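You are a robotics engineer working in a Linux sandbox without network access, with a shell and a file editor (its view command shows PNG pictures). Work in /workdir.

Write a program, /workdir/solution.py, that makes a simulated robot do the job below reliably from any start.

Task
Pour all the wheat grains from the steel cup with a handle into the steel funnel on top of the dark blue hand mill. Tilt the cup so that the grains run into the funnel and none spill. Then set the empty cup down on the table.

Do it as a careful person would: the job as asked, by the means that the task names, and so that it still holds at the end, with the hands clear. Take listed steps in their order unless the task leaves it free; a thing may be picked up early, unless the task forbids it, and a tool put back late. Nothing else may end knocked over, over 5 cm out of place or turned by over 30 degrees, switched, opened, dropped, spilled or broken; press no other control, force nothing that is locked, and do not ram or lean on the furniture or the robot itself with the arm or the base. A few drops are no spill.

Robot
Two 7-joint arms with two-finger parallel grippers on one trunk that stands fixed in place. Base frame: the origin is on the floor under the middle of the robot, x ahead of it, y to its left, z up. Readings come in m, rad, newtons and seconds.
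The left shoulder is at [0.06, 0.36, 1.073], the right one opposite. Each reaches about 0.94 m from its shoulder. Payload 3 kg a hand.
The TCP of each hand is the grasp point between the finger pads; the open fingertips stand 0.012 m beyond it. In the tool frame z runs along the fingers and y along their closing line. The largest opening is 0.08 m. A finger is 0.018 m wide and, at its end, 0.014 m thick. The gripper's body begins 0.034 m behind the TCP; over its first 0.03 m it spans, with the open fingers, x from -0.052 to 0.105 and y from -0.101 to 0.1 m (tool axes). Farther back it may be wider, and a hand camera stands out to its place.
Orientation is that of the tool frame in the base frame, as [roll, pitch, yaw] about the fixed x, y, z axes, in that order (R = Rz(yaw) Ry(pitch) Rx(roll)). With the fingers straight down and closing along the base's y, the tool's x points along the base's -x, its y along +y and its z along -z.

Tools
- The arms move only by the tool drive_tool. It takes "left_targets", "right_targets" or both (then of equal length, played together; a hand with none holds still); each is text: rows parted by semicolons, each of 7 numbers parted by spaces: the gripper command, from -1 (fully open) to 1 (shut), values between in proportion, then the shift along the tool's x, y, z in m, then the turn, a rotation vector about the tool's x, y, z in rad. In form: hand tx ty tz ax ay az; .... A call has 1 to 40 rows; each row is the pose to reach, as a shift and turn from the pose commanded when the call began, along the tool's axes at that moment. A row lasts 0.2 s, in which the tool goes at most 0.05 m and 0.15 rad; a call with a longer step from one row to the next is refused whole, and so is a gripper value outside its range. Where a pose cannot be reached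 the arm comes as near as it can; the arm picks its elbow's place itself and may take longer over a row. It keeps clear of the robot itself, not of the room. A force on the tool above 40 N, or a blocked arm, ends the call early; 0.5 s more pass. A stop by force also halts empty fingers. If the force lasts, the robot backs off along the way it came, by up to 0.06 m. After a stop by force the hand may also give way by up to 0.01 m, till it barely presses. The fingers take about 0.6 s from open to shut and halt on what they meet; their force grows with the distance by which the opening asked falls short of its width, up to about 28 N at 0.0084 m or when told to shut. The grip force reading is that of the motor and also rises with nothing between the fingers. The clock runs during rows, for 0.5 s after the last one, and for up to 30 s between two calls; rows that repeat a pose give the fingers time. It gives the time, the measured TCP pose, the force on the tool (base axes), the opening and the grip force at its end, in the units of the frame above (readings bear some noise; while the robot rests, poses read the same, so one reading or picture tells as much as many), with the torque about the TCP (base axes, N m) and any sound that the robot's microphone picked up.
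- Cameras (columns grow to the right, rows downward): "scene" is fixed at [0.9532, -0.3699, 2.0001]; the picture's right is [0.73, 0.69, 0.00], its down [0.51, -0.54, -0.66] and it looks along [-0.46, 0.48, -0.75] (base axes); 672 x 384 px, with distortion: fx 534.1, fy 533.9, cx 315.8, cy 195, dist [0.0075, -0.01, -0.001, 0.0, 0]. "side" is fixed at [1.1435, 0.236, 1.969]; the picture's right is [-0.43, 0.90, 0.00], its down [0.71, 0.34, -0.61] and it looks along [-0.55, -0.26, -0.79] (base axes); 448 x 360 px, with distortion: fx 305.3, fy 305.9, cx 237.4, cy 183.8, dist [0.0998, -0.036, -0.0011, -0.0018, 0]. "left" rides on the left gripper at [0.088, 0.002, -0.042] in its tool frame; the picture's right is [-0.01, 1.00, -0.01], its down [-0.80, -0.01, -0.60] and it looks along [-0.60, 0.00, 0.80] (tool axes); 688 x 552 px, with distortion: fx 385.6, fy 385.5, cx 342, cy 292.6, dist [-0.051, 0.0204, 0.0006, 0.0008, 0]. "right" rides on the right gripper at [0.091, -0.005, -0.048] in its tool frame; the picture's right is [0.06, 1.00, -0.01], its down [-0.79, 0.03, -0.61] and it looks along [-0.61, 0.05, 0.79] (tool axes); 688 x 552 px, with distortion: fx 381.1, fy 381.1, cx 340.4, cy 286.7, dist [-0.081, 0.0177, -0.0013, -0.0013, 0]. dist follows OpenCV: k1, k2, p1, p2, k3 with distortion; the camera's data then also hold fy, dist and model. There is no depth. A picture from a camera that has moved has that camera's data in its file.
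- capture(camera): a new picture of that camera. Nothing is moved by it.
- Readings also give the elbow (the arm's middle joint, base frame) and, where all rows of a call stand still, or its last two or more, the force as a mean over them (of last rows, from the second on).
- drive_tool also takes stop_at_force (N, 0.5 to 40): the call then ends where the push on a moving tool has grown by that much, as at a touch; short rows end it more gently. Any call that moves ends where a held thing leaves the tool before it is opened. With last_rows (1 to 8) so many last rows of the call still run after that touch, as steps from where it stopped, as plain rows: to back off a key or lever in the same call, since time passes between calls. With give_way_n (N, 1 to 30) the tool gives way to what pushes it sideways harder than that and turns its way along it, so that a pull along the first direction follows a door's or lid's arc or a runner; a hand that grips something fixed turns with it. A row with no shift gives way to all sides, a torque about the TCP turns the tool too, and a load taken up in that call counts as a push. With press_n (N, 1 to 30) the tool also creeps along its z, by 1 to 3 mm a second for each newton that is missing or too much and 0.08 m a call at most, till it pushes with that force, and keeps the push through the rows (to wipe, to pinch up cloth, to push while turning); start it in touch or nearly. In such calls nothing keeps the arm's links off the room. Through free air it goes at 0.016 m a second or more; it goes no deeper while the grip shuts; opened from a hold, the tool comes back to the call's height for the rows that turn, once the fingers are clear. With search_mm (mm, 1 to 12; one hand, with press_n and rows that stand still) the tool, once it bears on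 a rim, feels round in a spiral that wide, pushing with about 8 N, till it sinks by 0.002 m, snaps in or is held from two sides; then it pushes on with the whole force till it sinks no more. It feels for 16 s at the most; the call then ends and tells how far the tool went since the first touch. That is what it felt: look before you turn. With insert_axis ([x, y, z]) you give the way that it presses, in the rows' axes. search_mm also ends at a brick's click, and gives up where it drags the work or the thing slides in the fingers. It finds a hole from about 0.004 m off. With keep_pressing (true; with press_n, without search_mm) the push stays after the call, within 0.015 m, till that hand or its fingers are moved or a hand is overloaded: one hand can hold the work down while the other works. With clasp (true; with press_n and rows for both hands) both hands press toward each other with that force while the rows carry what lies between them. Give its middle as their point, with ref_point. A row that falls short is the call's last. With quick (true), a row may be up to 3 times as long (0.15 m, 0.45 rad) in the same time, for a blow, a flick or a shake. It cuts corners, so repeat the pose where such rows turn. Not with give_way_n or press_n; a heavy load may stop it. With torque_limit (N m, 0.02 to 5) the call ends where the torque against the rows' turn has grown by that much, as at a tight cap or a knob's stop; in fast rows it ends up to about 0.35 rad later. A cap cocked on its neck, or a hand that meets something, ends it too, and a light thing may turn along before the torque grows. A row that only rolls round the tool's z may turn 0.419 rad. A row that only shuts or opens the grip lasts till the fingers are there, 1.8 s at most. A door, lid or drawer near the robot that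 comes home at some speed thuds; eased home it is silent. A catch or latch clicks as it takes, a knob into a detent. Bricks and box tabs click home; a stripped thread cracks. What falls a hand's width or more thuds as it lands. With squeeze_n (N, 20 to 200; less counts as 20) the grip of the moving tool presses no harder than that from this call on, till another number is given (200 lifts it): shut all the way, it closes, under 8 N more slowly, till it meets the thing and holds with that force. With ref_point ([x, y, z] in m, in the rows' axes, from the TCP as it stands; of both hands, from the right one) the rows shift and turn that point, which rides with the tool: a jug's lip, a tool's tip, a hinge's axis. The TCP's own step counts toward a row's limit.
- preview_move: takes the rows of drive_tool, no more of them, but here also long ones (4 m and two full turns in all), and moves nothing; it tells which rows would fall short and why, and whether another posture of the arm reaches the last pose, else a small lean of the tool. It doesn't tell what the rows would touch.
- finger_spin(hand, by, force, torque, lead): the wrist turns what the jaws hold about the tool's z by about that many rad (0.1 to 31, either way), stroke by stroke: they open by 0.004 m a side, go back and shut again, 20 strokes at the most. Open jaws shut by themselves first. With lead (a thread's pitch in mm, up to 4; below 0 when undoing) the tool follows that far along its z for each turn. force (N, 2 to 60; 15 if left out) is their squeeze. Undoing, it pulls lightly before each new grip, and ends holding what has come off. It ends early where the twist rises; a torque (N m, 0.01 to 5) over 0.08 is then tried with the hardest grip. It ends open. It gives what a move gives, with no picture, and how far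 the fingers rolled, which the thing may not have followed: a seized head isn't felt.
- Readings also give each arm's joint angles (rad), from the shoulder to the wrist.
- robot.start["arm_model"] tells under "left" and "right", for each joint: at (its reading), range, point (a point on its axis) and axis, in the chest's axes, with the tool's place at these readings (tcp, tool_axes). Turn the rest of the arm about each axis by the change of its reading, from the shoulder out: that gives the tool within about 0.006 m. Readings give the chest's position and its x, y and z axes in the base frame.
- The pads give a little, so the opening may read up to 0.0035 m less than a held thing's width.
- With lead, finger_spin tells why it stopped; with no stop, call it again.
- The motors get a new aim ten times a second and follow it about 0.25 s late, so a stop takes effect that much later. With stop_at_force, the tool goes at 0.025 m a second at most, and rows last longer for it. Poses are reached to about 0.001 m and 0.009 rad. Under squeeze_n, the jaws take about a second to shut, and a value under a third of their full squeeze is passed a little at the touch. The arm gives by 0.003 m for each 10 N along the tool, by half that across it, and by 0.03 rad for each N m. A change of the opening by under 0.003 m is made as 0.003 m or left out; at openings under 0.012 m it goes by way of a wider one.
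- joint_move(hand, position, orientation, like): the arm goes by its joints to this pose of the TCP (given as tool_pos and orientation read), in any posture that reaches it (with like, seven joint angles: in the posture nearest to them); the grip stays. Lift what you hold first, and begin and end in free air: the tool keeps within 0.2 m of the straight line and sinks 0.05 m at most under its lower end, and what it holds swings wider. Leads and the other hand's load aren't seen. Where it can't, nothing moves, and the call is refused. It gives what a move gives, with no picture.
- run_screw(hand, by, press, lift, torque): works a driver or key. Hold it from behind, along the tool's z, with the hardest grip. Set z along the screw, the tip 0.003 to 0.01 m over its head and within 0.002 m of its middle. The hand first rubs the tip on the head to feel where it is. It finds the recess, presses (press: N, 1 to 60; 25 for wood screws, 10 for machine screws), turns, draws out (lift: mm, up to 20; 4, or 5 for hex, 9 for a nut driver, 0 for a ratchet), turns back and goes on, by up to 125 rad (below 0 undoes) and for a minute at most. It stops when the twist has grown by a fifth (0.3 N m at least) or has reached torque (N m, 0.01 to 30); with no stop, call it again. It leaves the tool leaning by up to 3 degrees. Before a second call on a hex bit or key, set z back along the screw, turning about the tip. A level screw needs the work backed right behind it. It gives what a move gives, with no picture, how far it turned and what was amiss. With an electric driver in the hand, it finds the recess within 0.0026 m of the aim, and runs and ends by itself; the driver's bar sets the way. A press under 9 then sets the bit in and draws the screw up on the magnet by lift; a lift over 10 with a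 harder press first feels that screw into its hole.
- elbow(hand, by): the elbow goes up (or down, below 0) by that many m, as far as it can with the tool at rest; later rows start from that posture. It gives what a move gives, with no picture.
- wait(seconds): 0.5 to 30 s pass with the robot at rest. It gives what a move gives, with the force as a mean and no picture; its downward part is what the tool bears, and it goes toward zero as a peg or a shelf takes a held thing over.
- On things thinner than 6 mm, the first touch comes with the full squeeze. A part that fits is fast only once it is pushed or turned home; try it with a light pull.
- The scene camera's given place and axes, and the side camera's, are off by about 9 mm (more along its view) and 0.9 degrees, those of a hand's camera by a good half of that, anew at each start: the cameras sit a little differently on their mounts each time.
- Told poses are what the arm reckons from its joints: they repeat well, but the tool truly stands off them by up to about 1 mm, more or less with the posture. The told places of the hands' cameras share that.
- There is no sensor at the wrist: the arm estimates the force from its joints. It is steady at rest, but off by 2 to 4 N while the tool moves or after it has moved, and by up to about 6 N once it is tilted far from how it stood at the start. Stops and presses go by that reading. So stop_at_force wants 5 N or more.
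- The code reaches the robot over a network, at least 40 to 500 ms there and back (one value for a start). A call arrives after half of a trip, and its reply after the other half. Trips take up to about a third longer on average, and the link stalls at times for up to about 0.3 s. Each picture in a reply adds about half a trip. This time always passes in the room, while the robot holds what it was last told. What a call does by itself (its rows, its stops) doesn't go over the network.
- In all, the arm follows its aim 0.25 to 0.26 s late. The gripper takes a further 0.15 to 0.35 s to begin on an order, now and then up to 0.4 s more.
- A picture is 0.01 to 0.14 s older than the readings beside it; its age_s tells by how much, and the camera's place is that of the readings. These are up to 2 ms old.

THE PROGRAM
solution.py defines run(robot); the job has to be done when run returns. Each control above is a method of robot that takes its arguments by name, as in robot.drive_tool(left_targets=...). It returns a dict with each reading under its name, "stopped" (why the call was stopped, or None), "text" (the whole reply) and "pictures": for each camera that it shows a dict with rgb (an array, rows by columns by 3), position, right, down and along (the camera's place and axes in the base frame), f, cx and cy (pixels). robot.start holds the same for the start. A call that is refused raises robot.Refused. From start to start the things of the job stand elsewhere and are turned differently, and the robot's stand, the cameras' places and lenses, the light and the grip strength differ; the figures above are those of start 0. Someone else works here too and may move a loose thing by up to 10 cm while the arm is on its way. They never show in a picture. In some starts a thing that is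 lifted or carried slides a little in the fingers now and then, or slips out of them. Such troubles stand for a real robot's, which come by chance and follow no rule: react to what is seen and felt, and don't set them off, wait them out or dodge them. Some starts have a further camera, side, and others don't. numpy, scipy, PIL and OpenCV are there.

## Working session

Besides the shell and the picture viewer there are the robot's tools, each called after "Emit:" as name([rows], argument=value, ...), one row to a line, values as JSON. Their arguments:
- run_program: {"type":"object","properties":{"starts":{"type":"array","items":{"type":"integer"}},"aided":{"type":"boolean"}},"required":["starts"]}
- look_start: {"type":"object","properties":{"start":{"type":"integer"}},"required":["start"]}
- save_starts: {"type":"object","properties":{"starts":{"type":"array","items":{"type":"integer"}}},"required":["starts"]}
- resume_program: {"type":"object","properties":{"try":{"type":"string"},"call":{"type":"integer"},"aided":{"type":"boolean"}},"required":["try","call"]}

Start 0 reads:
time_s: 0.0
left_tool_pos: [0.2939, 0.1627, 1.4758]
left_orientation: [3.141, 0.0, -3.142]
left_contact_force: [0.0, 0.0, 0.0]
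left_ft_torque: [0.0, 0.0, 0.0]
left_finger_gap: 0.08
left_finger_force: 0.1
left_joint angles: [0.545, -0.412, 0.087, 1.37, 0.042, 2.182, 0.649]
left_elbow: [0.013, 0.3799, 1.396]
right_tool_pos: [0.3279, -0.0728, 1.4761]
right_orientation: [3.141, 0.0, -3.142]
right_contact_force: [0.0, 0.0, 0.0]
right_ft_torque: [0.0, 0.0, 0.0]
right_finger_gap: 0.08
right_finger_force: 0.1
right_joint angles: [0.513, -0.155, 0.246, 1.119, 0.045, 2.173, 0.782]
right_elbow: [0.077, -0.3279, 1.3982]
chest position: [-0.0002, -0.0001, 1.073]
chest axes: [[1.0, 0.0, 0.0], [0.0, 1.0, 0.0], [0.0, 0.0, 1.0]]
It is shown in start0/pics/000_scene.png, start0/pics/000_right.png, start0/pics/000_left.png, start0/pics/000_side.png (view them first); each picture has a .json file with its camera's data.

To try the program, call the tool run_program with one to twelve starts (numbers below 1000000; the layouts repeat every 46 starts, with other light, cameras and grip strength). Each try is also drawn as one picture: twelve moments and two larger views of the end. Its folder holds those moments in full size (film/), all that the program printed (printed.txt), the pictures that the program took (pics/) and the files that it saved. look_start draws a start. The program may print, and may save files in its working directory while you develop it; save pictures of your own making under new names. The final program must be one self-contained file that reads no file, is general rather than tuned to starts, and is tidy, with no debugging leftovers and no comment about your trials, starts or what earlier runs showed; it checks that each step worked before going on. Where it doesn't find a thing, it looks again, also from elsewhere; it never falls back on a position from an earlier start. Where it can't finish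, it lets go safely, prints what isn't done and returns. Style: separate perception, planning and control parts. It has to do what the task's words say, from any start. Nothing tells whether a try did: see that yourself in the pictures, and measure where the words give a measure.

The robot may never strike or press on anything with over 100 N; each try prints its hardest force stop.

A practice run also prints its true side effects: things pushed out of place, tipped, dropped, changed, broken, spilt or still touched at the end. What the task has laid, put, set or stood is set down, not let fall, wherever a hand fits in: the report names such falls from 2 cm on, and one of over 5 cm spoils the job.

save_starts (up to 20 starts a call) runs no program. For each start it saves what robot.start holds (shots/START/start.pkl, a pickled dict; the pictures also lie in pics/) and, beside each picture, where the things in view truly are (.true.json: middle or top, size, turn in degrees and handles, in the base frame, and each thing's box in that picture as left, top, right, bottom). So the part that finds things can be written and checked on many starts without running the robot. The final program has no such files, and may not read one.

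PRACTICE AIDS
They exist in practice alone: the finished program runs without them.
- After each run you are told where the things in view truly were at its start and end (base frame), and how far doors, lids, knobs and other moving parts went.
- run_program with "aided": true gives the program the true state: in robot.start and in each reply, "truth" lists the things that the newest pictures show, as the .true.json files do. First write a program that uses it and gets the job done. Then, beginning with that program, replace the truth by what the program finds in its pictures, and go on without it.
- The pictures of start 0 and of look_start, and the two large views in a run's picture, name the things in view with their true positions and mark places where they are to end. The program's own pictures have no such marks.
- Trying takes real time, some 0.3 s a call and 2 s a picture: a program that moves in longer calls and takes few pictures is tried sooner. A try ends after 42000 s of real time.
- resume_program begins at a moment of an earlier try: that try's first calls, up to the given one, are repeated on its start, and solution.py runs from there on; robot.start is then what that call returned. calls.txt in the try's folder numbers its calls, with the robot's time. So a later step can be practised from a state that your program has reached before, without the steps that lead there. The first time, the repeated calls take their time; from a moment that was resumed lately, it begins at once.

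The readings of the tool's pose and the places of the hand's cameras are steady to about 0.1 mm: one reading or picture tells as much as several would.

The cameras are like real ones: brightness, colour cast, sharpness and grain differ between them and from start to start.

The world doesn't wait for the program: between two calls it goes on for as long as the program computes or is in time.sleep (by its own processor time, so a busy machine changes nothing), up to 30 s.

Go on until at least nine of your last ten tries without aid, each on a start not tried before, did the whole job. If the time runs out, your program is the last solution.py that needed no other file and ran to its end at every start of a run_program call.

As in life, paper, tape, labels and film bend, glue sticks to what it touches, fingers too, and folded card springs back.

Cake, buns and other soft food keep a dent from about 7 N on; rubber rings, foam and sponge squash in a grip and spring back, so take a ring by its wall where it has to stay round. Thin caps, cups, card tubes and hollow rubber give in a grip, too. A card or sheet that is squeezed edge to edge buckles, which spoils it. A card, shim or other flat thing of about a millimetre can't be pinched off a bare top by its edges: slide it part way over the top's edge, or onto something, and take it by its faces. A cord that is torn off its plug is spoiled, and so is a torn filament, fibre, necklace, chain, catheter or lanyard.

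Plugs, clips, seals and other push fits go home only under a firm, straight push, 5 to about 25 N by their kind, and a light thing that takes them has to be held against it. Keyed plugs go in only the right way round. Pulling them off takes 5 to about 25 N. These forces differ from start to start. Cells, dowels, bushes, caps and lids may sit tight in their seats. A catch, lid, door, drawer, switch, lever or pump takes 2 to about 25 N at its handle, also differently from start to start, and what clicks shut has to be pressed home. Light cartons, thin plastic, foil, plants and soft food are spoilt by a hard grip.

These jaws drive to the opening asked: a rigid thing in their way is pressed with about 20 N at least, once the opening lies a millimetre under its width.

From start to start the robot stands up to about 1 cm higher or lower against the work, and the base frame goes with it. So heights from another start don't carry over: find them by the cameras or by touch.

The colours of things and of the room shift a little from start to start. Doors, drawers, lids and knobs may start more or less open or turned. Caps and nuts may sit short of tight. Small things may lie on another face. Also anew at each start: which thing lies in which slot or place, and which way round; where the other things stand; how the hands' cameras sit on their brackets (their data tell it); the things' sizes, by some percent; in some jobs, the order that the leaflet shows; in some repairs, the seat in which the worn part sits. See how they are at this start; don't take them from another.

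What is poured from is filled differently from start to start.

```bash
cd /workdir; ls -laR . | head -60; for f in start0/pics/*.json; do echo $f; cat $f; echo; done; nproc; free -g; python3 -c "import sys, cv2, numpy, scipy; print(sys.version, cv2.__version__, numpy.__version__, scipy.__version__)"; pip list 2>/dev/null
```

```text
.:
total 16
drwxr-xr-x  4 agent agent 4096 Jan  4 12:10 .
drwxr-xr-x 22 root  root  4096 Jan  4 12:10 ..
drwxr-xr-x  2 agent agent 4096 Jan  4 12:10 pics
drwxr-xr-x  3 agent agent 4096 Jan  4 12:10 start0

./pics:
total 8
drwxr-xr-x 2 agent agent 4096 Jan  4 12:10 .
drwxr-xr-x 4 agent agent 4096 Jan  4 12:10 ..

./start0:
total 12
drwxr-xr-x 3 agent agent 4096 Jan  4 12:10 .
drwxr-xr-x 4 agent agent 4096 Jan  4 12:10 ..
drwxr-xr-x 2 agent agent 4096 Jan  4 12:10 pics

./start0/pics:
total 1516
drwxr-xr-x 2 agent agent   4096 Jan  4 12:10 .
drwxr-xr-x 3 agent agent   4096 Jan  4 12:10 ..
-rw-r--r-- 1 agent agent    276 Jan  1  1970 000_left.json
-rw-r--r-- 1 agent agent 439624 Jan  1  1970 000_left.png
-rw-r--r-- 1 agent agent    277 Jan  1  1970 000_right.json
-rw-r--r-- 1 agent agent 473413 Jan  1  1970 000_right.png
-rw-r--r-- 1 agent agent    270 Jan  1  1970 000_scene.json
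-rw-r--r-- 1 agent agent 364903 Jan  1  1970 000_scene.png
-rw-r--r-- 1 agent agent    274 Jan  1  1970 000_side.json
-rw-r--r-- 1 agent agent 237866 Jan  1  1970 000_side.png
start0/pics/000_left.json
{"position": [0.2056, 0.1645, 1.5182], "right": [0.0092, 0.9999, 0.0055], "down": [0.7983, -0.0107, 0.6022], "along": [0.6022, -0.0011, -0.7983], "f": 385.6, "cx": 342.0, "cy": 292.6, "fy": 385.5, "dist": [-0.051, 0.0204, 0.0006, 0.0008, 0], "model": "radial", "age_s": 0.098}
start0/pics/000_right.json
{"position": [0.238, -0.0769, 1.5237], "right": [-0.0553, 0.9984, 0.0141], "down": [0.7876, 0.0349, 0.6151], "along": [0.6136, 0.0451, -0.7884], "f": 381.1, "cx": 340.4, "cy": 286.7, "fy": 381.1, "dist": [-0.081, 0.0177, -0.0013, -0.0013, 0], "model": "radial", "age_s": 0.106}
start0/pics/000_scene.json
{"position": [0.9532, -0.3699, 2.0001], "right": [0.7257, 0.688, 0.0], "down": [0.5141, -0.5422, -0.6646], "along": [-0.4573, 0.4823, -0.7472], "f": 534.1, "cx": 315.8, "cy": 195.0, "fy": 533.9, "dist": [0.0075, -0.01, -0.001, 0.0, 0], "model": "radial", "age_s": 0.091}
start0/pics/000_side.json
{"position": [1.1435, 0.236, 1.969], "right": [-0.4296, 0.903, 0.0], "down": [0.7149, 0.3401, -0.6109], "along": [-0.5517, -0.2624, -0.7917], "f": 305.3, "cx": 237.4, "cy": 183.8, "fy": 305.9, "dist": [0.0998, -0.036, -0.0011, -0.0018, 0], "model": "radial", "age_s": 0.078}
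2
               total        used        free      shared  buff/cache   available
Mem:               3           0           3           0           0           3
Swap:              0           0           0
3.13.15 (main, Aug  5 2026, 12:25:43) [GCC 15.3.0] 4.12.0 2.3.5 1.16.1
```

View /workdir/start0/pics/000_scene.png

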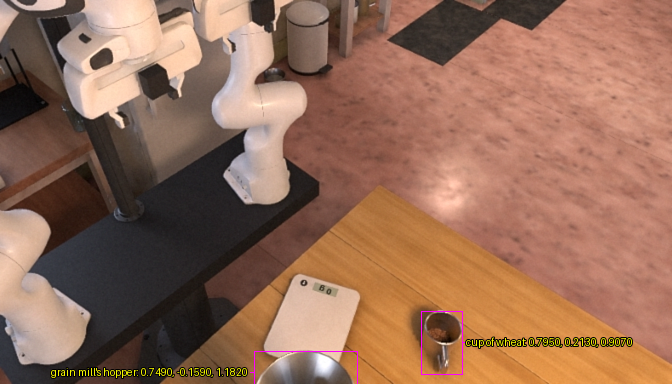

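View /workdir/start0/pics/000_right.png

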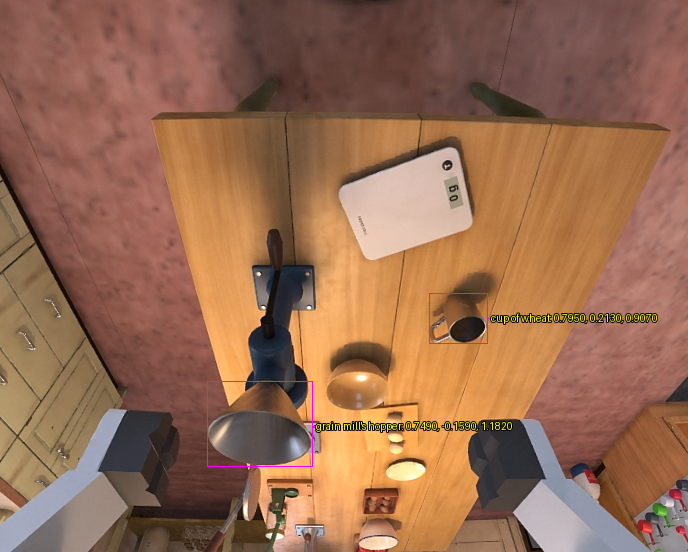

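View /workdir/start0/pics/000_left.png

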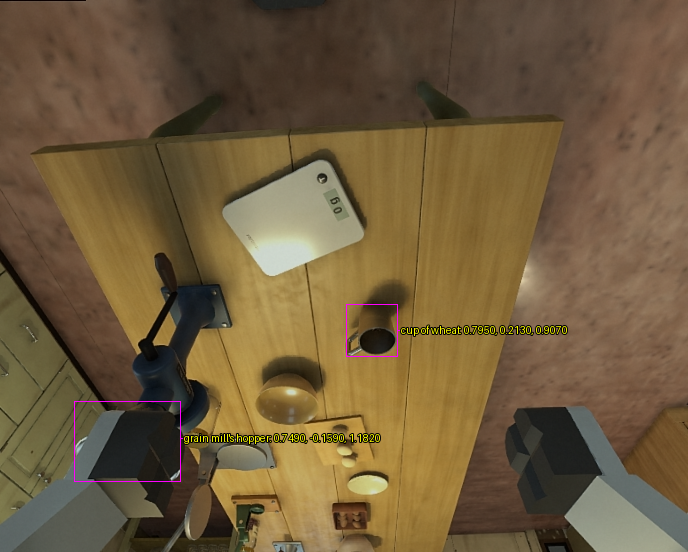

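View /workdir/start0/pics/000_side.png

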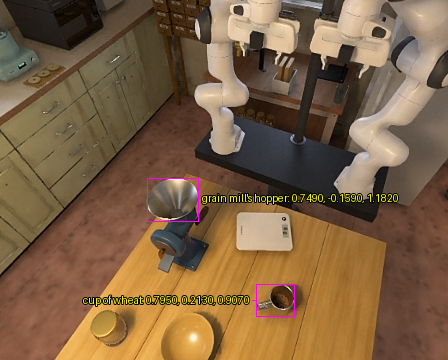

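Emit:
save_starts(starts=[0,1,2,3,4,5,6,7,8,9,10,11,12,13,14,15,16,17,18,19])

```text
shots/0: start.pkl, pics/000_scene.true.json, pics/000_right.true.json, pics/000_left.true.json, pics/000_side.true.json
shots/1: start.pkl, pics/000_scene.true.json, pics/000_right.true.json, pics/000_left.true.json, pics/000_side.true.json
shots/2: start.pkl, pics/000_scene.true.json, pics/000_right.true.json, pics/000_left.true.json, pics/000_side.true.json
shots/3: start.pkl, pics/000_scene.true.json, pics/000_right.true.json, pics/000_left.true.json, pics/000_side.true.json
shots/4: start.pkl, pics/000_scene.true.json, pics/000_right.true.json, pics/000_left.true.json, pics/000_side.true.json
shots/5: start.pkl, pics/000_scene.true.json, pics/000_right.true.json, pics/000_left.true.json, pics/000_side.true.json
shots/6: start.pkl, pics/000_scene.true.json, pics/000_right.true.json, pics/000_left.true.json, pics/000_side.true.json
shots/7: start.pkl, pics/000_scene.true.json, pics/000_right.true.json, pics/000_left.true.json, pics/000_side.true.json
shots/8: start.pkl, pics/000_scene.true.json, pics/000_right.true.json, pics/000_left.true.json, pics/000_side.true.json
shots/9: start.pkl, pics/000_scene.true.json, pics/000_right.true.json, pics/000_left.true.json, pics/000_side.true.json
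shots/10: start.pkl, pics/000_scene.true.json, pics/000_right.true.json, pics/000_left.true.json, pics/000_side.true.json
shots/11: start.pkl, pics/000_scene.true.json, pics/000_right.true.json, pics/000_left.true.json, pics/000_side.true.json
shots/12: start.pkl, pics/000_scene.true.json, pics/000_right.true.json, pics/000_left.true.json, pics/000_side.true.json
shots/13: start.pkl, pics/000_scene.true.json, pics/000_right.true.json, pics/000_left.true.json, pics/000_side.true.json
shots/14: start.pkl, pics/000_scene.true.json, pics/000_right.true.json, pics/000_left.true.json, pics/000_side.true.json
shots/15: start.pkl, pics/000_scene.true.json, pics/000_right.true.json, pics/000_left.true.json, pics/000_side.true.json
shots/16: start.pkl, pics/000_scene.true.json, pics/000_right.true.json, pics/000_left.true.json, pics/000_side.true.json
shots/17: start.pkl, pics/000_scene.true.json, pics/000_right.true.json, pics/000_left.true.json, pics/000_side.true.json
shots/18: start.pkl, pics/000_scene.true.json, pics/000_right.true.json, pics/000_left.true.json, pics/000_side.true.json
shots/19: start.pkl, pics/000_scene.true.json, pics/000_right.true.json, pics/000_left.true.json, pics/000_side.true.json
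```

```bash
cd /workdir; ls shots/0 shots/0/pics; cat shots/0/pics/*.true.json; python3 -c "
import pickle
s=pickle.load(open('shots/0/start.pkl','rb'))
for k,v in s.items():
    if k=='pictures':
        for c,p in v.items(): print(c,{a:(b if a!='rgb' else b.shape) for a,b in p.items()})
    else: print(repr(k),v)
"
```

```text
shots/0:
pics
start.pkl

shots/0/pics:
000_left.json
000_left.png
000_left.true.json
000_right.json
000_right.png
000_right.true.json
000_scene.json
000_scene.png
000_scene.true.json
000_side.json
000_side.png
000_side.true.json
{"time_s": 0.0, "things": [{"name": "cup of wheat", "centre": [0.795, 0.213, 0.907], "size": [0.127, 0.076, 0.085], "yaw": -48.0, "tilt": 0, "foot_top_z": [0.864, 0.949], "box": [346, 304, 397, 356]}, {"name": "grain mill's hopper", "centre": [0.749, -0.159, 1.182], "size": [0.15, 0.143, 0.092], "yaw": 3.0, "tilt": 0, "foot_top_z": [1.136, 1.228], "box": [74, 401, 180, 481]}]}{"time_s": 0.0, "things": [{"name": "cup of wheat", "centre": [0.795, 0.213, 0.907], "size": [0.127, 0.076, 0.085], "yaw": -48.0, "tilt": 0, "foot_top_z": [0.864, 0.949], "box": [429, 293, 487, 343]}, {"name": "grain mill's hopper", "centre": [0.749, -0.159, 1.182], "size": [0.15, 0.143, 0.092], "yaw": 3.0, "tilt": 0, "foot_top_z": [1.136, 1.228], "box": [207, 381, 312, 466]}]}{"time_s": 0.0, "things": [{"name": "cup of wheat", "centre": [0.795, 0.213, 0.907], "size": [0.127, 0.076, 0.085], "yaw": -48.0, "tilt": 0, "foot_top_z": [0.864, 0.949], "box": [421, 311, 462, 374]}, {"name": "grain mill's hopper", "centre": [0.749, -0.159, 1.182], "size": [0.15, 0.143, 0.092], "yaw": 3.0, "tilt": 0, "foot_top_z": [1.136, 1.228], "box": [254, 351, 357, 399]}]}{"time_s": 0.0, "things": [{"name": "cup of wheat", "centre": [0.795, 0.213, 0.907], "size": [0.127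, 0.076, 0.085], "yaw": -48.0, "tilt": 0, "foot_top_z": [0.864, 0.949], "box": [256, 284, 294, 316]}, {"name": "grain mill's hopper", "centre": [0.749, -0.159, 1.182], "size": [0.15, 0.143, 0.092], "yaw": 3.0, "tilt": 0, "foot_top_z": [1.136, 1.228], "box": [147, 178, 198, 221]}]}'stopped' None
'text' time_s: 0.0
left_tool_pos: [0.2939, 0.1627, 1.4758]
left_orientation: [3.141, 0.0, -3.142]
left_contact_force: [0.0, 0.0, 0.0]
left_ft_torque: [0.0, 0.0, 0.0]
left_finger_gap: 0.08
left_finger_force: 0.1
left_joint angles: [0.545, -0.412, 0.087, 1.37, 0.042, 2.182, 0.649]
left_elbow: [0.013, 0.3799, 1.396]
right_tool_pos: [0.3279, -0.0728, 1.4761]
right_orientation: [3.141, 0.0, -3.142]
right_contact_force: [0.0, 0.0, 0.0]
right_ft_torque: [0.0, 0.0, 0.0]
right_finger_gap: 0.08
right_finger_force: 0.1
right_joint angles: [0.513, -0.155, 0.246, 1.119, 0.045, 2.173, 0.782]
right_elbow: [0.077, -0.3279, 1.3982]
chest position: [-0.0002, -0.0001, 1.073]
chest axes: [[1.0, 0.0, 0.0], [0.0, 1.0, 0.0], [0.0, 0.0, 1.0]]
'time_s' 0.0
'left_tool_pos' [0.2939, 0.1627, 1.4758]
'left_orientation' [3.141, 0.0, -3.142]
'left_contact_force' [0.0, 0.0, 0.0]
'left_ft_torque' [0.0, 0.0, 0.0]
'left_finger_gap' 0.08
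'left_finger_force' 0.1
'left_joint angles' [0.545, -0.412, 0.087, 1.37, 0.042, 2.182, 0.649]
'left_elbow' [0.013, 0.3799, 1.396]
'right_tool_pos' [0.3279, -0.0728, 1.4761]
'right_orientation' [3.141, 0.0, -3.142]
'right_contact_force' [0.0, 0.0, 0.0]
'right_ft_torque' [0.0, 0.0, 0.0]
'right_finger_gap' 0.08
'right_finger_force' 0.1
'right_joint angles' [0.513, -0.155, 0.246, 1.119, 0.045, 2.173, 0.782]
'right_elbow' [0.077, -0.3279, 1.3982]
'chest position' [-0.0002, -0.0001, 1.073]
'chest axes' [[1.0, 0.0, 0.0], [0.0, 1.0, 0.0], [0.0, 0.0, 1.0]]
scene {'position': array([ 0.9532, -0.3699,  2.0001]), 'right': array([0.7257, 0.688 , 0.    ]), 'down': array([ 0.5141, -0.5422, -0.6646]), 'along': array([-0.4573,  0.4823, -0.7472]), 'f': 534.1, 'cx': 315.8, 'cy': 195.0, 'fy': 533.9, 'dist': array([ 0.0075, -0.01  , -0.001 ,  0.    ,  0.    ]), 'model': 'radial', 'age_s': 0.091, 'rgb': (384, 672, 3)}
right {'position': array([ 0.238 , -0.0769,  1.5237]), 'right': array([-0.0553,  0.9984,  0.0141]), 'down': array([0.7876, 0.0349, 0.6151]), 'along': array([ 0.6136,  0.0451, -0.7884]), 'f': 381.1, 'cx': 340.4, 'cy': 286.7, 'fy': 381.1, 'dist': array([-0.081 ,  0.0177, -0.0013, -0.0013,  0.    ]), 'model': 'radial', 'age_s': 0.106, 'rgb': (552, 688, 3)}
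left {'position': array([0.2056, 0.1645, 1.5182]), 'right': array([0.0092, 0.9999, 0.0055]), 'down': array([ 0.7983, -0.0107,  0.6022]), 'along': array([ 0.6022, -0.0011, -0.7983]), 'f': 385.6, 'cx': 342.0, 'cy': 292.6, 'fy': 385.5, 'dist': array([-0.051 ,  0.0204,  0.0006,  0.0008,  0.    ]), 'model': 'radial', 'age_s': 0.098, 'rgb': (552, 688, 3)}
side {'position': array([1.1435, 0.236 , 1.969 ]), 'right': array([-0.4296,  0.903 ,  0.    ]), 'down': array([ 0.7149,  0.3401, -0.6109]), 'along': array([-0.5517, -0.2624, -0.7917]), 'f': 305.3, 'cx': 237.4, 'cy': 183.8, 'fy': 305.9, 'dist': array([ 0.0998, -0.036 , -0.0011, -0.0018,  0.    ]), 'model': 'radial', 'age_s': 0.078, 'rgb': (360, 448, 3)}
'arm_model' {'left': {'at': [0.54542, -0.41137, 0.08657, 1.37043, 0.04224, 2.18096, 0.64891], 'range': [[-2.86234, 2.86234], [-1.72788, 1.72788], [-2.86234, 2.86234], [0.10472, 3.03687], [-2.86234, 2.86234], [-0.57596, 3.12414], [-3.64774, 2.07694]], 'point': [[0.06, 0.36, 0.0], [0.06, 0.36, 0.0], [-0.048, 0.4255, 0.2896], [0.0127, 0.3804, 0.3225], [0.2237, 0.2159, 0.61], [0.2237, 0.2159, 0.61], [0.2938, 0.1627, 0.503]], 'axis': [[0.0, 0.0, -1.0], [0.5188, 0.8549, 0.0], [0.3419, -0.2074, -0.9166], [0.5846, 0.8106, 0.0346], [-0.653, 0.4954, -0.5728], [0.6044, 0.7966, -0.0001], [0.0002, -0.0001, 1.0]], 'slides': [False, False, False, False, False, False, False], 'tcp': [0.2938, 0.1627, 0.403], 'tool_axes': [[-1.0, 0.0002, 0.0002], [0.0002, 1.0, 0.0001], [-0.0002, 0.0001, -1.0]]}, 'right': {'at': [0.51225, -0.15464, 0.24644, 1.11841, 0.04608, 2.17259, 0.78173], 'range': [[-2.86234, 2.86234], [-1.72788, 1.72788], [-2.86234, 2.86234], [0.10472, 3.03687], [-2.86234, 2.86234], [-0.57596, 3.12414], [-3.64774, 2.07694]], 'point': [[0.06, -0.36, 0.0], [0.06, -0.36, 0.0], [0.0176, -0.3839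, 0.3122], [0.0766, -0.3276, 0.3246], [0.2654, -0.1348, 0.61], [0.2654, -0.1348, 0.61], [0.3278, -0.0728, 0.503]], 'axis': [[0.0, 0.0, 1.0], [-0.4902, 0.8716, 0.0], [-0.1343, -0.0755, 0.9881], [-0.6855, 0.7271, -0.0376], [0.5849, 0.5807, 0.5664], [-0.7047, 0.7095, 0.0003], [0.0, 0.0004, -1.0]], 'slides': [False, False, False, False, False, False, False], 'tcp': [0.3278, -0.0727, 0.403], 'tool_axes': [[-1.0, -0.0003, 0.0], [-0.0003, 1.0, 0.0004], [0.0, 0.0004, -1.0]]}}
```

Emit:
save_starts(starts=[20,21,22,23,24,25,26,27,28,29,30,31,32,33])

```text
shots/20: start.pkl, pics/000_scene.true.json, pics/000_right.true.json, pics/000_left.true.json, pics/000_side.true.json
shots/21: start.pkl, pics/000_scene.true.json, pics/000_right.true.json, pics/000_left.true.json, pics/000_side.true.json
shots/22: start.pkl, pics/000_scene.true.json, pics/000_right.true.json, pics/000_left.true.json, pics/000_side.true.json
shots/23: start.pkl, pics/000_scene.true.json, pics/000_right.true.json, pics/000_left.true.json, pics/000_side.true.json
shots/24: start.pkl, pics/000_scene.true.json, pics/000_right.true.json, pics/000_left.true.json, pics/000_side.true.json
shots/25: start.pkl, pics/000_scene.true.json, pics/000_right.true.json, pics/000_left.true.json, pics/000_side.true.json
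shots/26: start.pkl, pics/000_scene.true.json, pics/000_right.true.json, pics/000_left.true.json, pics/000_side.true.json
shots/27: start.pkl, pics/000_scene.true.json, pics/000_right.true.json, pics/000_left.true.json, pics/000_side.true.json
shots/28: start.pkl, pics/000_scene.true.json, pics/000_right.true.json, pics/000_left.true.json, pics/000_side.true.json
shots/29: start.pkl, pics/000_scene.true.json, pics/000_right.true.json, pics/000_left.true.json, pics/000_side.true.json
shots/30: start.pkl, pics/000_scene.true.json, pics/000_right.true.json, pics/000_left.true.json, pics/000_side.true.json
shots/31: start.pkl, pics/000_scene.true.json, pics/000_right.true.json, pics/000_left.true.json, pics/000_side.true.json
shots/32: start.pkl, pics/000_scene.true.json, pics/000_right.true.json, pics/000_left.true.json, pics/000_side.true.json
shots/33: start.pkl, pics/000_scene.true.json, pics/000_right.true.json, pics/000_left.true.json, pics/000_side.true.json
```

```bash
cd /workdir; mkdir -p dev viz; cat > dev/overview.py <<'E'
import pickle, json, glob, os, numpy as np, cv2
ids=sorted(int(d) for d in os.listdir('shots'))
for i in ids:
    s=pickle.load(open(f'shots/{i}/start.pkl','rb'))
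    th={}
    seen={}
    for f in glob.glob(f'shots/{i}/pics/*.true.json'):
        for t in json.load(open(f))['things']:
            th[t['name']]=t; seen.setdefault(t['name'],[]).append(os.path.basename(f)[4:6])
    print(i, list(s['pictures']), s['left_tool_pos'], s['right_tool_pos'], s['chest position'])
    for n,t in sorted(th.items()): print('   ',n,t['centre'],t['size'],t['yaw'],t['foot_top_z'],sorted(seen[n]))
for cam in ['right','left','side','scene']:
    for k in range(0,len(ids),12):
        ims=[]
        for i in ids[k:k+12]:
            s=pickle.load(open(f'shots/{i}/start.pkl','rb'))
            im=s['pictures'][cam]['rgb'][:,:,::-1].copy() if cam in s['pictures'] else np.zeros((10,10,3),np.uint8)
            im=cv2.resize(im,(500,400),interpolation=cv2.INTER_AREA)
            cv2.putText(im,str(i),(5,25),0,0.8,(0,255,255),2)
            ims.append(im)
        while len(ims)<12: ims.append(np.zeros_like(ims[0]))
        cv2.imwrite(f'viz/ov_{cam}_{k}.png',np.vstack([np.hstack(ims[j:j+4]) for j in range(0,12,4)]))
E
python3 dev/overview.py
```

```text
0 ['scene', 'right', 'left', 'side'] [0.2939, 0.1627, 1.4758] [0.3279, -0.0728, 1.4761] [-0.0002, -0.0001, 1.073]
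    cup of wheat [0.795, 0.213, 0.907] [0.127, 0.076, 0.085] -48.0 [0.864, 0.949] ['le', 'ri', 'sc', 'si']
    grain mill's hopper [0.749, -0.159, 1.182] [0.15, 0.143, 0.092] 3.0 [1.136, 1.228] ['le', 'ri', 'sc', 'si']
1 ['scene', 'right', 'left', 'side'] [0.3089, 0.2705, 1.5158] [0.335, -0.0224, 1.4686] [-0.0001, -0.0002, 1.0732]
    cup of wheat [0.784, 0.361, 0.899] [0.127, 0.076, 0.085] -145.0 [0.857, 0.942] ['le', 'ri', 'sc', 'si']
    grain mill's hopper [0.706, -0.183, 1.175] [0.15, 0.143, 0.092] -6.0 [1.129, 1.221] ['le', 'ri', 'sc', 'si']
2 ['scene', 'right', 'left', 'side'] [0.3066, 0.1373, 1.4667] [0.3282, -0.0702, 1.4663] [-0.0, -0.0002, 1.073]
    cup of wheat [0.619, 0.157, 0.897] [0.127, 0.076, 0.085] -86.0 [0.854, 0.94] ['le', 'ri', 'sc', 'si']
    grain mill's hopper [0.67, -0.148, 1.172] [0.15, 0.143, 0.092] 1.0 [1.126, 1.218] ['le', 'ri', 'sc', 'si']
3 ['scene', 'right', 'left', 'side'] [0.3021, 0.1471, 1.4773] [0.3069, -0.136, 1.478] [-0.0, 0.0, 1.0729]
    cup of wheat [0.683, 0.232, 0.908] [0.127, 0.076, 0.085] 67.0 [0.865, 0.95] ['le', 'ri', 'sc', 'si']
    grain mill's hopper [0.753, -0.345, 1.183] [0.15, 0.143, 0.092] 3.0 [1.137, 1.229] ['le', 'ri', 'sc', 'si']
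4 ['scene', 'right', 'left', 'side'] [0.3026, 0.1453, 1.4621] [0.3249, -0.0852, 1.4621] [-0.0, -0.0, 1.073]
    cup of wheat [0.775, 0.228, 0.893] [0.127, 0.076, 0.085] -15.0 [0.85, 0.936] ['le', 'ri', 'sc', 'si']
    grain mill's hopper [0.611, -0.264, 1.168] [0.15, 0.143, 0.092] -41.0 [1.122, 1.214] ['le', 'ri', 'sc', 'si']
5 ['scene', 'right', 'left', 'side'] [0.303, 0.1456, 1.4735] [0.3201, -0.1017, 1.4732] [0.0001, -0.0, 1.073]
    cup of wheat [0.704, 0.084, 0.904] [0.127, 0.076, 0.085] -44.0 [0.861, 0.947] ['le', 'ri', 'sc', 'si']
    grain mill's hopper [0.735, -0.132, 1.179] [0.15, 0.143, 0.092] 1.0 [1.134, 1.225] ['le', 'ri', 'sc', 'si']
6 ['scene', 'right', 'left', 'side'] [0.292, 0.1666, 1.468] [0.3223, -0.0949, 1.4675] [-0.0001, -0.0001, 1.0729]
    cup of wheat [0.864, 0.299, 0.899] [0.127, 0.076, 0.085] -62.0 [0.856, 0.941] ['le', 'ri', 'sc', 'si']
    grain mill's hopper [0.717, -0.139, 1.174] [0.15, 0.143, 0.092] 5.0 [1.128, 1.22] ['le', 'ri', 'sc', 'si']
7 ['scene', 'right', 'left', 'side'] [0.2762, 0.1897, 1.5072] [0.3242, -0.0883, 1.4802] [0.0, 0.0001, 1.0729]
    cup of wheat [0.793, 0.36, 0.911] [0.127, 0.076, 0.085] -66.0 [0.868, 0.953] ['le', 'ri', 'sc', 'si']
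    grain mill's hopper [0.715, -0.257, 1.186] [0.15, 0.143, 0.092] -5.0 [1.14, 1.232] ['le', 'ri', 'sc', 'si']
8 ['scene', 'right', 'left', 'side'] [0.3001, 0.1509, 1.4683] [0.3277, -0.0724, 1.4683] [0.0, 0.0001, 1.0729]
    cup of wheat [0.675, 0.248, 0.899] [0.127, 0.076, 0.085] 76.0 [0.856, 0.941] ['le', 'ri', 'sc', 'si']
    grain mill's hopper [0.667, -0.213, 1.174] [0.15, 0.143, 0.092] 5.0 [1.128, 1.22] ['le', 'ri', 'sc', 'si']
9 ['scene', 'right', 'left', 'side'] [0.3047, 0.1416, 1.5011] [0.3235, -0.0918, 1.462] [0.0, 0.0, 1.0731]
    cup of wheat [0.694, 0.121, 0.893] [0.127, 0.076, 0.085] 9.0 [0.85, 0.935] ['le', 'ri', 'sc', 'si']
    grain mill's hopper [0.666, -0.1, 1.168] [0.15, 0.143, 0.092] 5.0 [1.122, 1.214] ['le', 'ri', 'sc', 'si']
10 ['scene', 'right', 'left', 'side'] [0.3272, 0.0762, 1.4697] [0.2983, -0.1564, 1.47] [0.0, -0.0001, 1.0731]
    cup of wheat [0.819, -0.043, 0.901] [0.127, 0.076, 0.085] -175.0 [0.858, 0.943] ['le', 'ri', 'sc', 'si']
    grain mill's hopper [0.691, -0.177, 1.176] [0.15, 0.143, 0.092] -6.0 [1.13, 1.222] ['le', 'ri', 'sc', 'si']
11 ['scene', 'right', 'left', 'side'] [0.3112, 0.1264, 1.4713] [0.303, -0.1434, 1.4715] [0.0, 0.0001, 1.0731]
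    cup of wheat [0.372, 0.157, 0.902] [0.127, 0.076, 0.085] -156.0 [0.859, 0.944] ['le', 'ri', 'sc', 'si']
    grain mill's hopper [0.661, -0.249, 1.177] [0.15, 0.143, 0.092] 4.0 [1.131, 1.223] ['le', 'ri', 'sc', 'si']
12 ['scene', 'right', 'left', 'side'] [0.3154, 0.1158, 1.4762] [0.3125, -0.1237, 1.4771] [-0.0, -0.0002, 1.073]
    cup of wheat [0.657, 0.144, 0.907] [0.127, 0.076, 0.085] 118.0 [0.864, 0.95] ['le', 'ri', 'sc', 'si']
    grain mill's hopper [0.651, -0.207, 1.182] [0.15, 0.143, 0.092] -6.0 [1.136, 1.228] ['le', 'ri', 'sc', 'si']
13 ['scene', 'right', 'left', 'side'] [0.3103, 0.1285, 1.4687] [0.3212, -0.0972, 1.468] [0.0, -0.0001, 1.0731]
    cup of wheat [0.75, 0.215, 0.899] [0.127, 0.076, 0.085] 120.0 [0.856, 0.942] ['le', 'ri', 'sc', 'si']
    grain mill's hopper [0.728, -0.211, 1.174] [0.15, 0.143, 0.092] 3.0 [1.128, 1.22] ['le', 'ri', 'sc', 'si']
14 ['scene', 'right', 'left', 'side'] [0.3059, 0.3765, 1.4624] [0.3357, -0.0101, 1.4618] [0.0001, -0.0001, 1.0731]
    cup of wheat [0.519, 0.458, 0.893] [0.127, 0.076, 0.085] 130.0 [0.85, 0.936] ['le', 'ri', 'sc', 'si']
    grain mill's hopper [0.673, -0.18, 1.168] [0.15, 0.143, 0.092] -4.0 [1.122, 1.214] ['le', 'ri', 'sc', 'si']
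15 ['scene', 'right', 'left', 'side'] [0.2315, 0.3392, 1.4915] [0.3355, 0.0141, 1.4704] [0.0001, 0.0002, 1.073]
    cup of wheat [0.489, 0.533, 0.902] [0.127, 0.076, 0.085] 52.0 [0.859, 0.944] ['le', 'ri', 'sc', 'si']
    grain mill's hopper [0.7, -0.087, 1.177] [0.15, 0.143, 0.092] 3.0 [1.131, 1.223] ['le', 'ri', 'sc', 'si']
16 ['scene', 'right', 'left', 'side'] [0.3758, 0.3066, 1.4646] [0.329, -0.0659, 1.4642] [-0.0, 0.0, 1.073]
    cup of wheat [0.597, 0.386, 0.895] [0.127, 0.076, 0.085] -97.0 [0.852, 0.938] ['le', 'ri', 'sc', 'si']
    grain mill's hopper [0.643, -0.243, 1.17] [0.15, 0.143, 0.092] -4.0 [1.124, 1.216] ['le', 'ri', 'sc', 'si']
17 ['scene', 'right', 'left', 'side'] [0.3302, 0.0595, 1.4972] [0.3297, -0.2442, 1.474] [-0.0, -0.0001, 1.0732]
    cup of wheat [0.818, -0.056, 0.905] [0.127, 0.076, 0.085] -65.0 [0.862, 0.947] ['le', 'ri', 'sc', 'si']
    grain mill's hopper [0.637, -0.264, 1.18] [0.15, 0.143, 0.092] -6.0 [1.134, 1.226] ['le', 'ri', 'sc', 'si']
18 ['scene', 'right', 'left', 'side'] [0.3547, 0.2081, 1.463] [0.3156, -0.1128, 1.4629] [0.0001, -0.0003, 1.0728]
    cup of wheat [0.728, 0.267, 0.894] [0.127, 0.076, 0.085] 126.0 [0.851, 0.937] ['le', 'ri', 'sc', 'si']
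    grain mill's hopper [0.693, -0.184, 1.169] [0.15, 0.143, 0.092] -2.0 [1.124, 1.215] ['le', 'ri', 'sc', 'si']
19 ['scene', 'right', 'left', 'side'] [0.3455, 0.2215, 1.471] [0.3244, -0.0867, 1.4707] [-0.0, 0.0001, 1.073]
    cup of wheat [0.606, 0.301, 0.902] [0.127, 0.076, 0.085] 153.0 [0.859, 0.944] ['le', 'ri', 'sc', 'si']
    grain mill's hopper [0.664, -0.155, 1.177] [0.15, 0.143, 0.092] -4.0 [1.131, 1.223] ['le', 'ri', 'sc', 'si']
20 ['scene', 'right', 'left', 'side'] [0.3495, 0.2147, 1.4702] [0.3272, -0.0739, 1.4697] [-0.0001, 0.0, 1.073]
    cup of wheat [0.77, 0.167, 0.901] [0.127, 0.076, 0.085] -92.0 [0.858, 0.944] ['le', 'ri', 'sc', 'si']
    grain mill's hopper [0.733, -0.075, 1.176] [0.15, 0.143, 0.092] 3.0 [1.13, 1.222] ['le', 'ri', 'sc', 'si']
21 ['scene', 'right', 'left', 'side'] [0.335, 0.2377, 1.4761] [0.3332, -0.0434, 1.4756] [0.0, 0.0002, 1.0731]
    cup of wheat [0.692, 0.379, 0.907] [0.127, 0.076, 0.085] 115.0 [0.864, 0.949] ['le', 'ri', 'sc', 'si']
    grain mill's hopper [0.677, -0.178, 1.182] [0.15, 0.143, 0.092] 0.0 [1.136, 1.228] ['le', 'ri', 'sc', 'si']
22 ['scene', 'right', 'left', 'side'] [0.3213, 0.2558, 1.4685] [0.334, -0.0314, 1.4684] [-0.0, 0.0001, 1.0729]
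    cup of wheat [0.545, 0.347, 0.899] [0.127, 0.076, 0.085] 81.0 [0.857, 0.942] ['le', 'ri', 'sc', 'si']
    grain mill's hopper [0.73, -0.154, 1.175] [0.15, 0.143, 0.092] 0.0 [1.129, 1.221] ['le', 'ri', 'sc', 'si']
23 ['scene', 'right', 'left', 'side'] [0.2873, 0.2935, 1.499] [0.3354, -0.0014, 1.4651] [0.0002, -0.0001, 1.073]
    cup of wheat [0.748, 0.383, 0.896] [0.127, 0.076, 0.085] -37.0 [0.853, 0.939] ['le', 'ri', 'sc', 'si']
    grain mill's hopper [0.711, -0.083, 1.171] [0.15, 0.143, 0.092] 4.0 [1.125, 1.217] ['le', 'ri', 'sc', 'si']
24 ['scene', 'right', 'left', 'side'] [0.2975, 0.156, 1.4704] [0.3177, -0.1093, 1.47] [0.0001, 0.0001, 1.0731]
    cup of wheat [0.694, 0.148, 0.901] [0.127, 0.076, 0.085] -138.0 [0.858, 0.944] ['le', 'ri', 'sc', 'si']
    grain mill's hopper [0.686, -0.085, 1.176] [0.15, 0.143, 0.092] 1.0 [1.13, 1.222] ['le', 'ri', 'sc', 'si']
25 ['scene', 'right', 'left', 'side'] [0.2923, 0.289, 1.5189] [0.3337, -0.0373, 1.47] [-0.0, 0.0001, 1.0729]
    cup of wheat [0.693, 0.483, 0.901] [0.127, 0.076, 0.085] 79.0 [0.858, 0.943] ['le', 'ri', 'sc', 'si']
    grain mill's hopper [0.726, -0.086, 1.176] [0.15, 0.143, 0.092] 4.0 [1.13, 1.222] ['le', 'ri', 'sc', 'si']
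26 ['scene', 'right', 'left', 'side'] [0.2844, 0.1788, 1.5038] [0.3104, -0.129, 1.4757] [-0.0001, 0.0001, 1.073]
    cup of wheat [0.843, 0.268, 0.906] [0.127, 0.076, 0.085] 138.0 [0.864, 0.949] ['le', 'ri', 'sc', 'si']
    grain mill's hopper [0.715, -0.265, 1.182] [0.15, 0.143, 0.092] -7.0 [1.136, 1.228] ['le', 'ri', 'sc', 'si']
27 ['scene', 'right', 'left', 'side'] [0.2925, 0.1656, 1.4739] [0.3265, -0.0771, 1.4745] [-0.0, 0.0001, 1.0731]
    cup of wheat [0.637, 0.286, 0.905] [0.127, 0.076, 0.085] 104.0 [0.862, 0.948] ['le', 'ri', 'sc', 'si']
    grain mill's hopper [0.741, -0.16, 1.18] [0.15, 0.143, 0.092] 4.0 [1.134, 1.226] ['le', 'ri', 'sc', 'si']
28 ['scene', 'right', 'left', 'side'] [0.3458, 0.2211, 1.4623] [0.3336, -0.0399, 1.4622] [0.0, 0.0001, 1.0731]
    cup of wheat [0.76, 0.307, 0.893] [0.127, 0.076, 0.085] -8.0 [0.85, 0.936] ['le', 'ri', 'sc', 'si']
    grain mill's hopper [0.734, -0.096, 1.168] [0.15, 0.143, 0.092] 5.0 [1.122, 1.214] ['le', 'ri', 'sc', 'si']
29 ['scene', 'right', 'left', 'side'] [0.3245, 0.0872, 1.4813] [0.2941, -0.1627, 1.5103] [0.0001, -0.0001, 1.0728]
    cup of wheat [0.651, -0.055, 0.912] [0.127, 0.076, 0.085] -100.0 [0.869, 0.955] ['le', 'ri', 'sc', 'si']
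    grain mill's hopper [0.684, -0.214, 1.187] [0.15, 0.143, 0.092] -7.0 [1.142, 1.233] ['le', 'ri', 'sc', 'si']
30 ['scene', 'right', 'left', 'side'] [0.3476, 0.2183, 1.471] [0.333, -0.0413, 1.4715] [-0.0001, 0.0, 1.0731]
    cup of wheat [0.718, 0.317, 0.902] [0.127, 0.076, 0.085] -17.0 [0.86, 0.945] ['le', 'ri', 'sc', 'si']
    grain mill's hopper [0.714, -0.101, 1.178] [0.15, 0.143, 0.092] 6.0 [1.132, 1.224] ['le', 'ri', 'sc', 'si']
31 ['scene', 'right', 'left', 'side'] [0.293, 0.1645, 1.4989] [0.3178, -0.1086, 1.4776] [-0.0001, 0.0001, 1.0731]
    cup of wheat [0.732, 0.239, 0.909] [0.127, 0.076, 0.085] 85.0 [0.866, 0.951] ['le', 'ri', 'sc', 'si']
    grain mill's hopper [0.732, -0.082, 1.184] [0.15, 0.143, 0.092] 5.0 [1.138, 1.23] ['le', 'ri', 'sc', 'si']
32 ['scene', 'right', 'left', 'side'] [0.3039, 0.1431, 1.466] [0.3239, -0.089, 1.4655] [-0.0002, 0.0001, 1.073]
    cup of wheat [0.819, 0.178, 0.897] [0.127, 0.076, 0.085] -36.0 [0.854, 0.939] ['le', 'ri', 'sc', 'si']
    grain mill's hopper [0.675, -0.19, 1.172] [0.15, 0.143, 0.092] -6.0 [1.126, 1.218] ['le', 'ri', 'sc', 'si']
33 ['scene', 'right', 'left', 'side'] [0.3181, 0.1071, 1.4717] [0.3138, -0.1199, 1.4719] [0.0, -0.0, 1.0729]
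    cup of wheat [0.747, 0.051, 0.903] [0.127, 0.076, 0.085] 150.0 [0.86, 0.945] ['le', 'ri', 'sc', 'si']
    grain mill's hopper [0.747, -0.068, 1.178] [0.15, 0.143, 0.092] 4.0 [1.132, 1.224] ['le', 'ri', 'sc', 'si']
```

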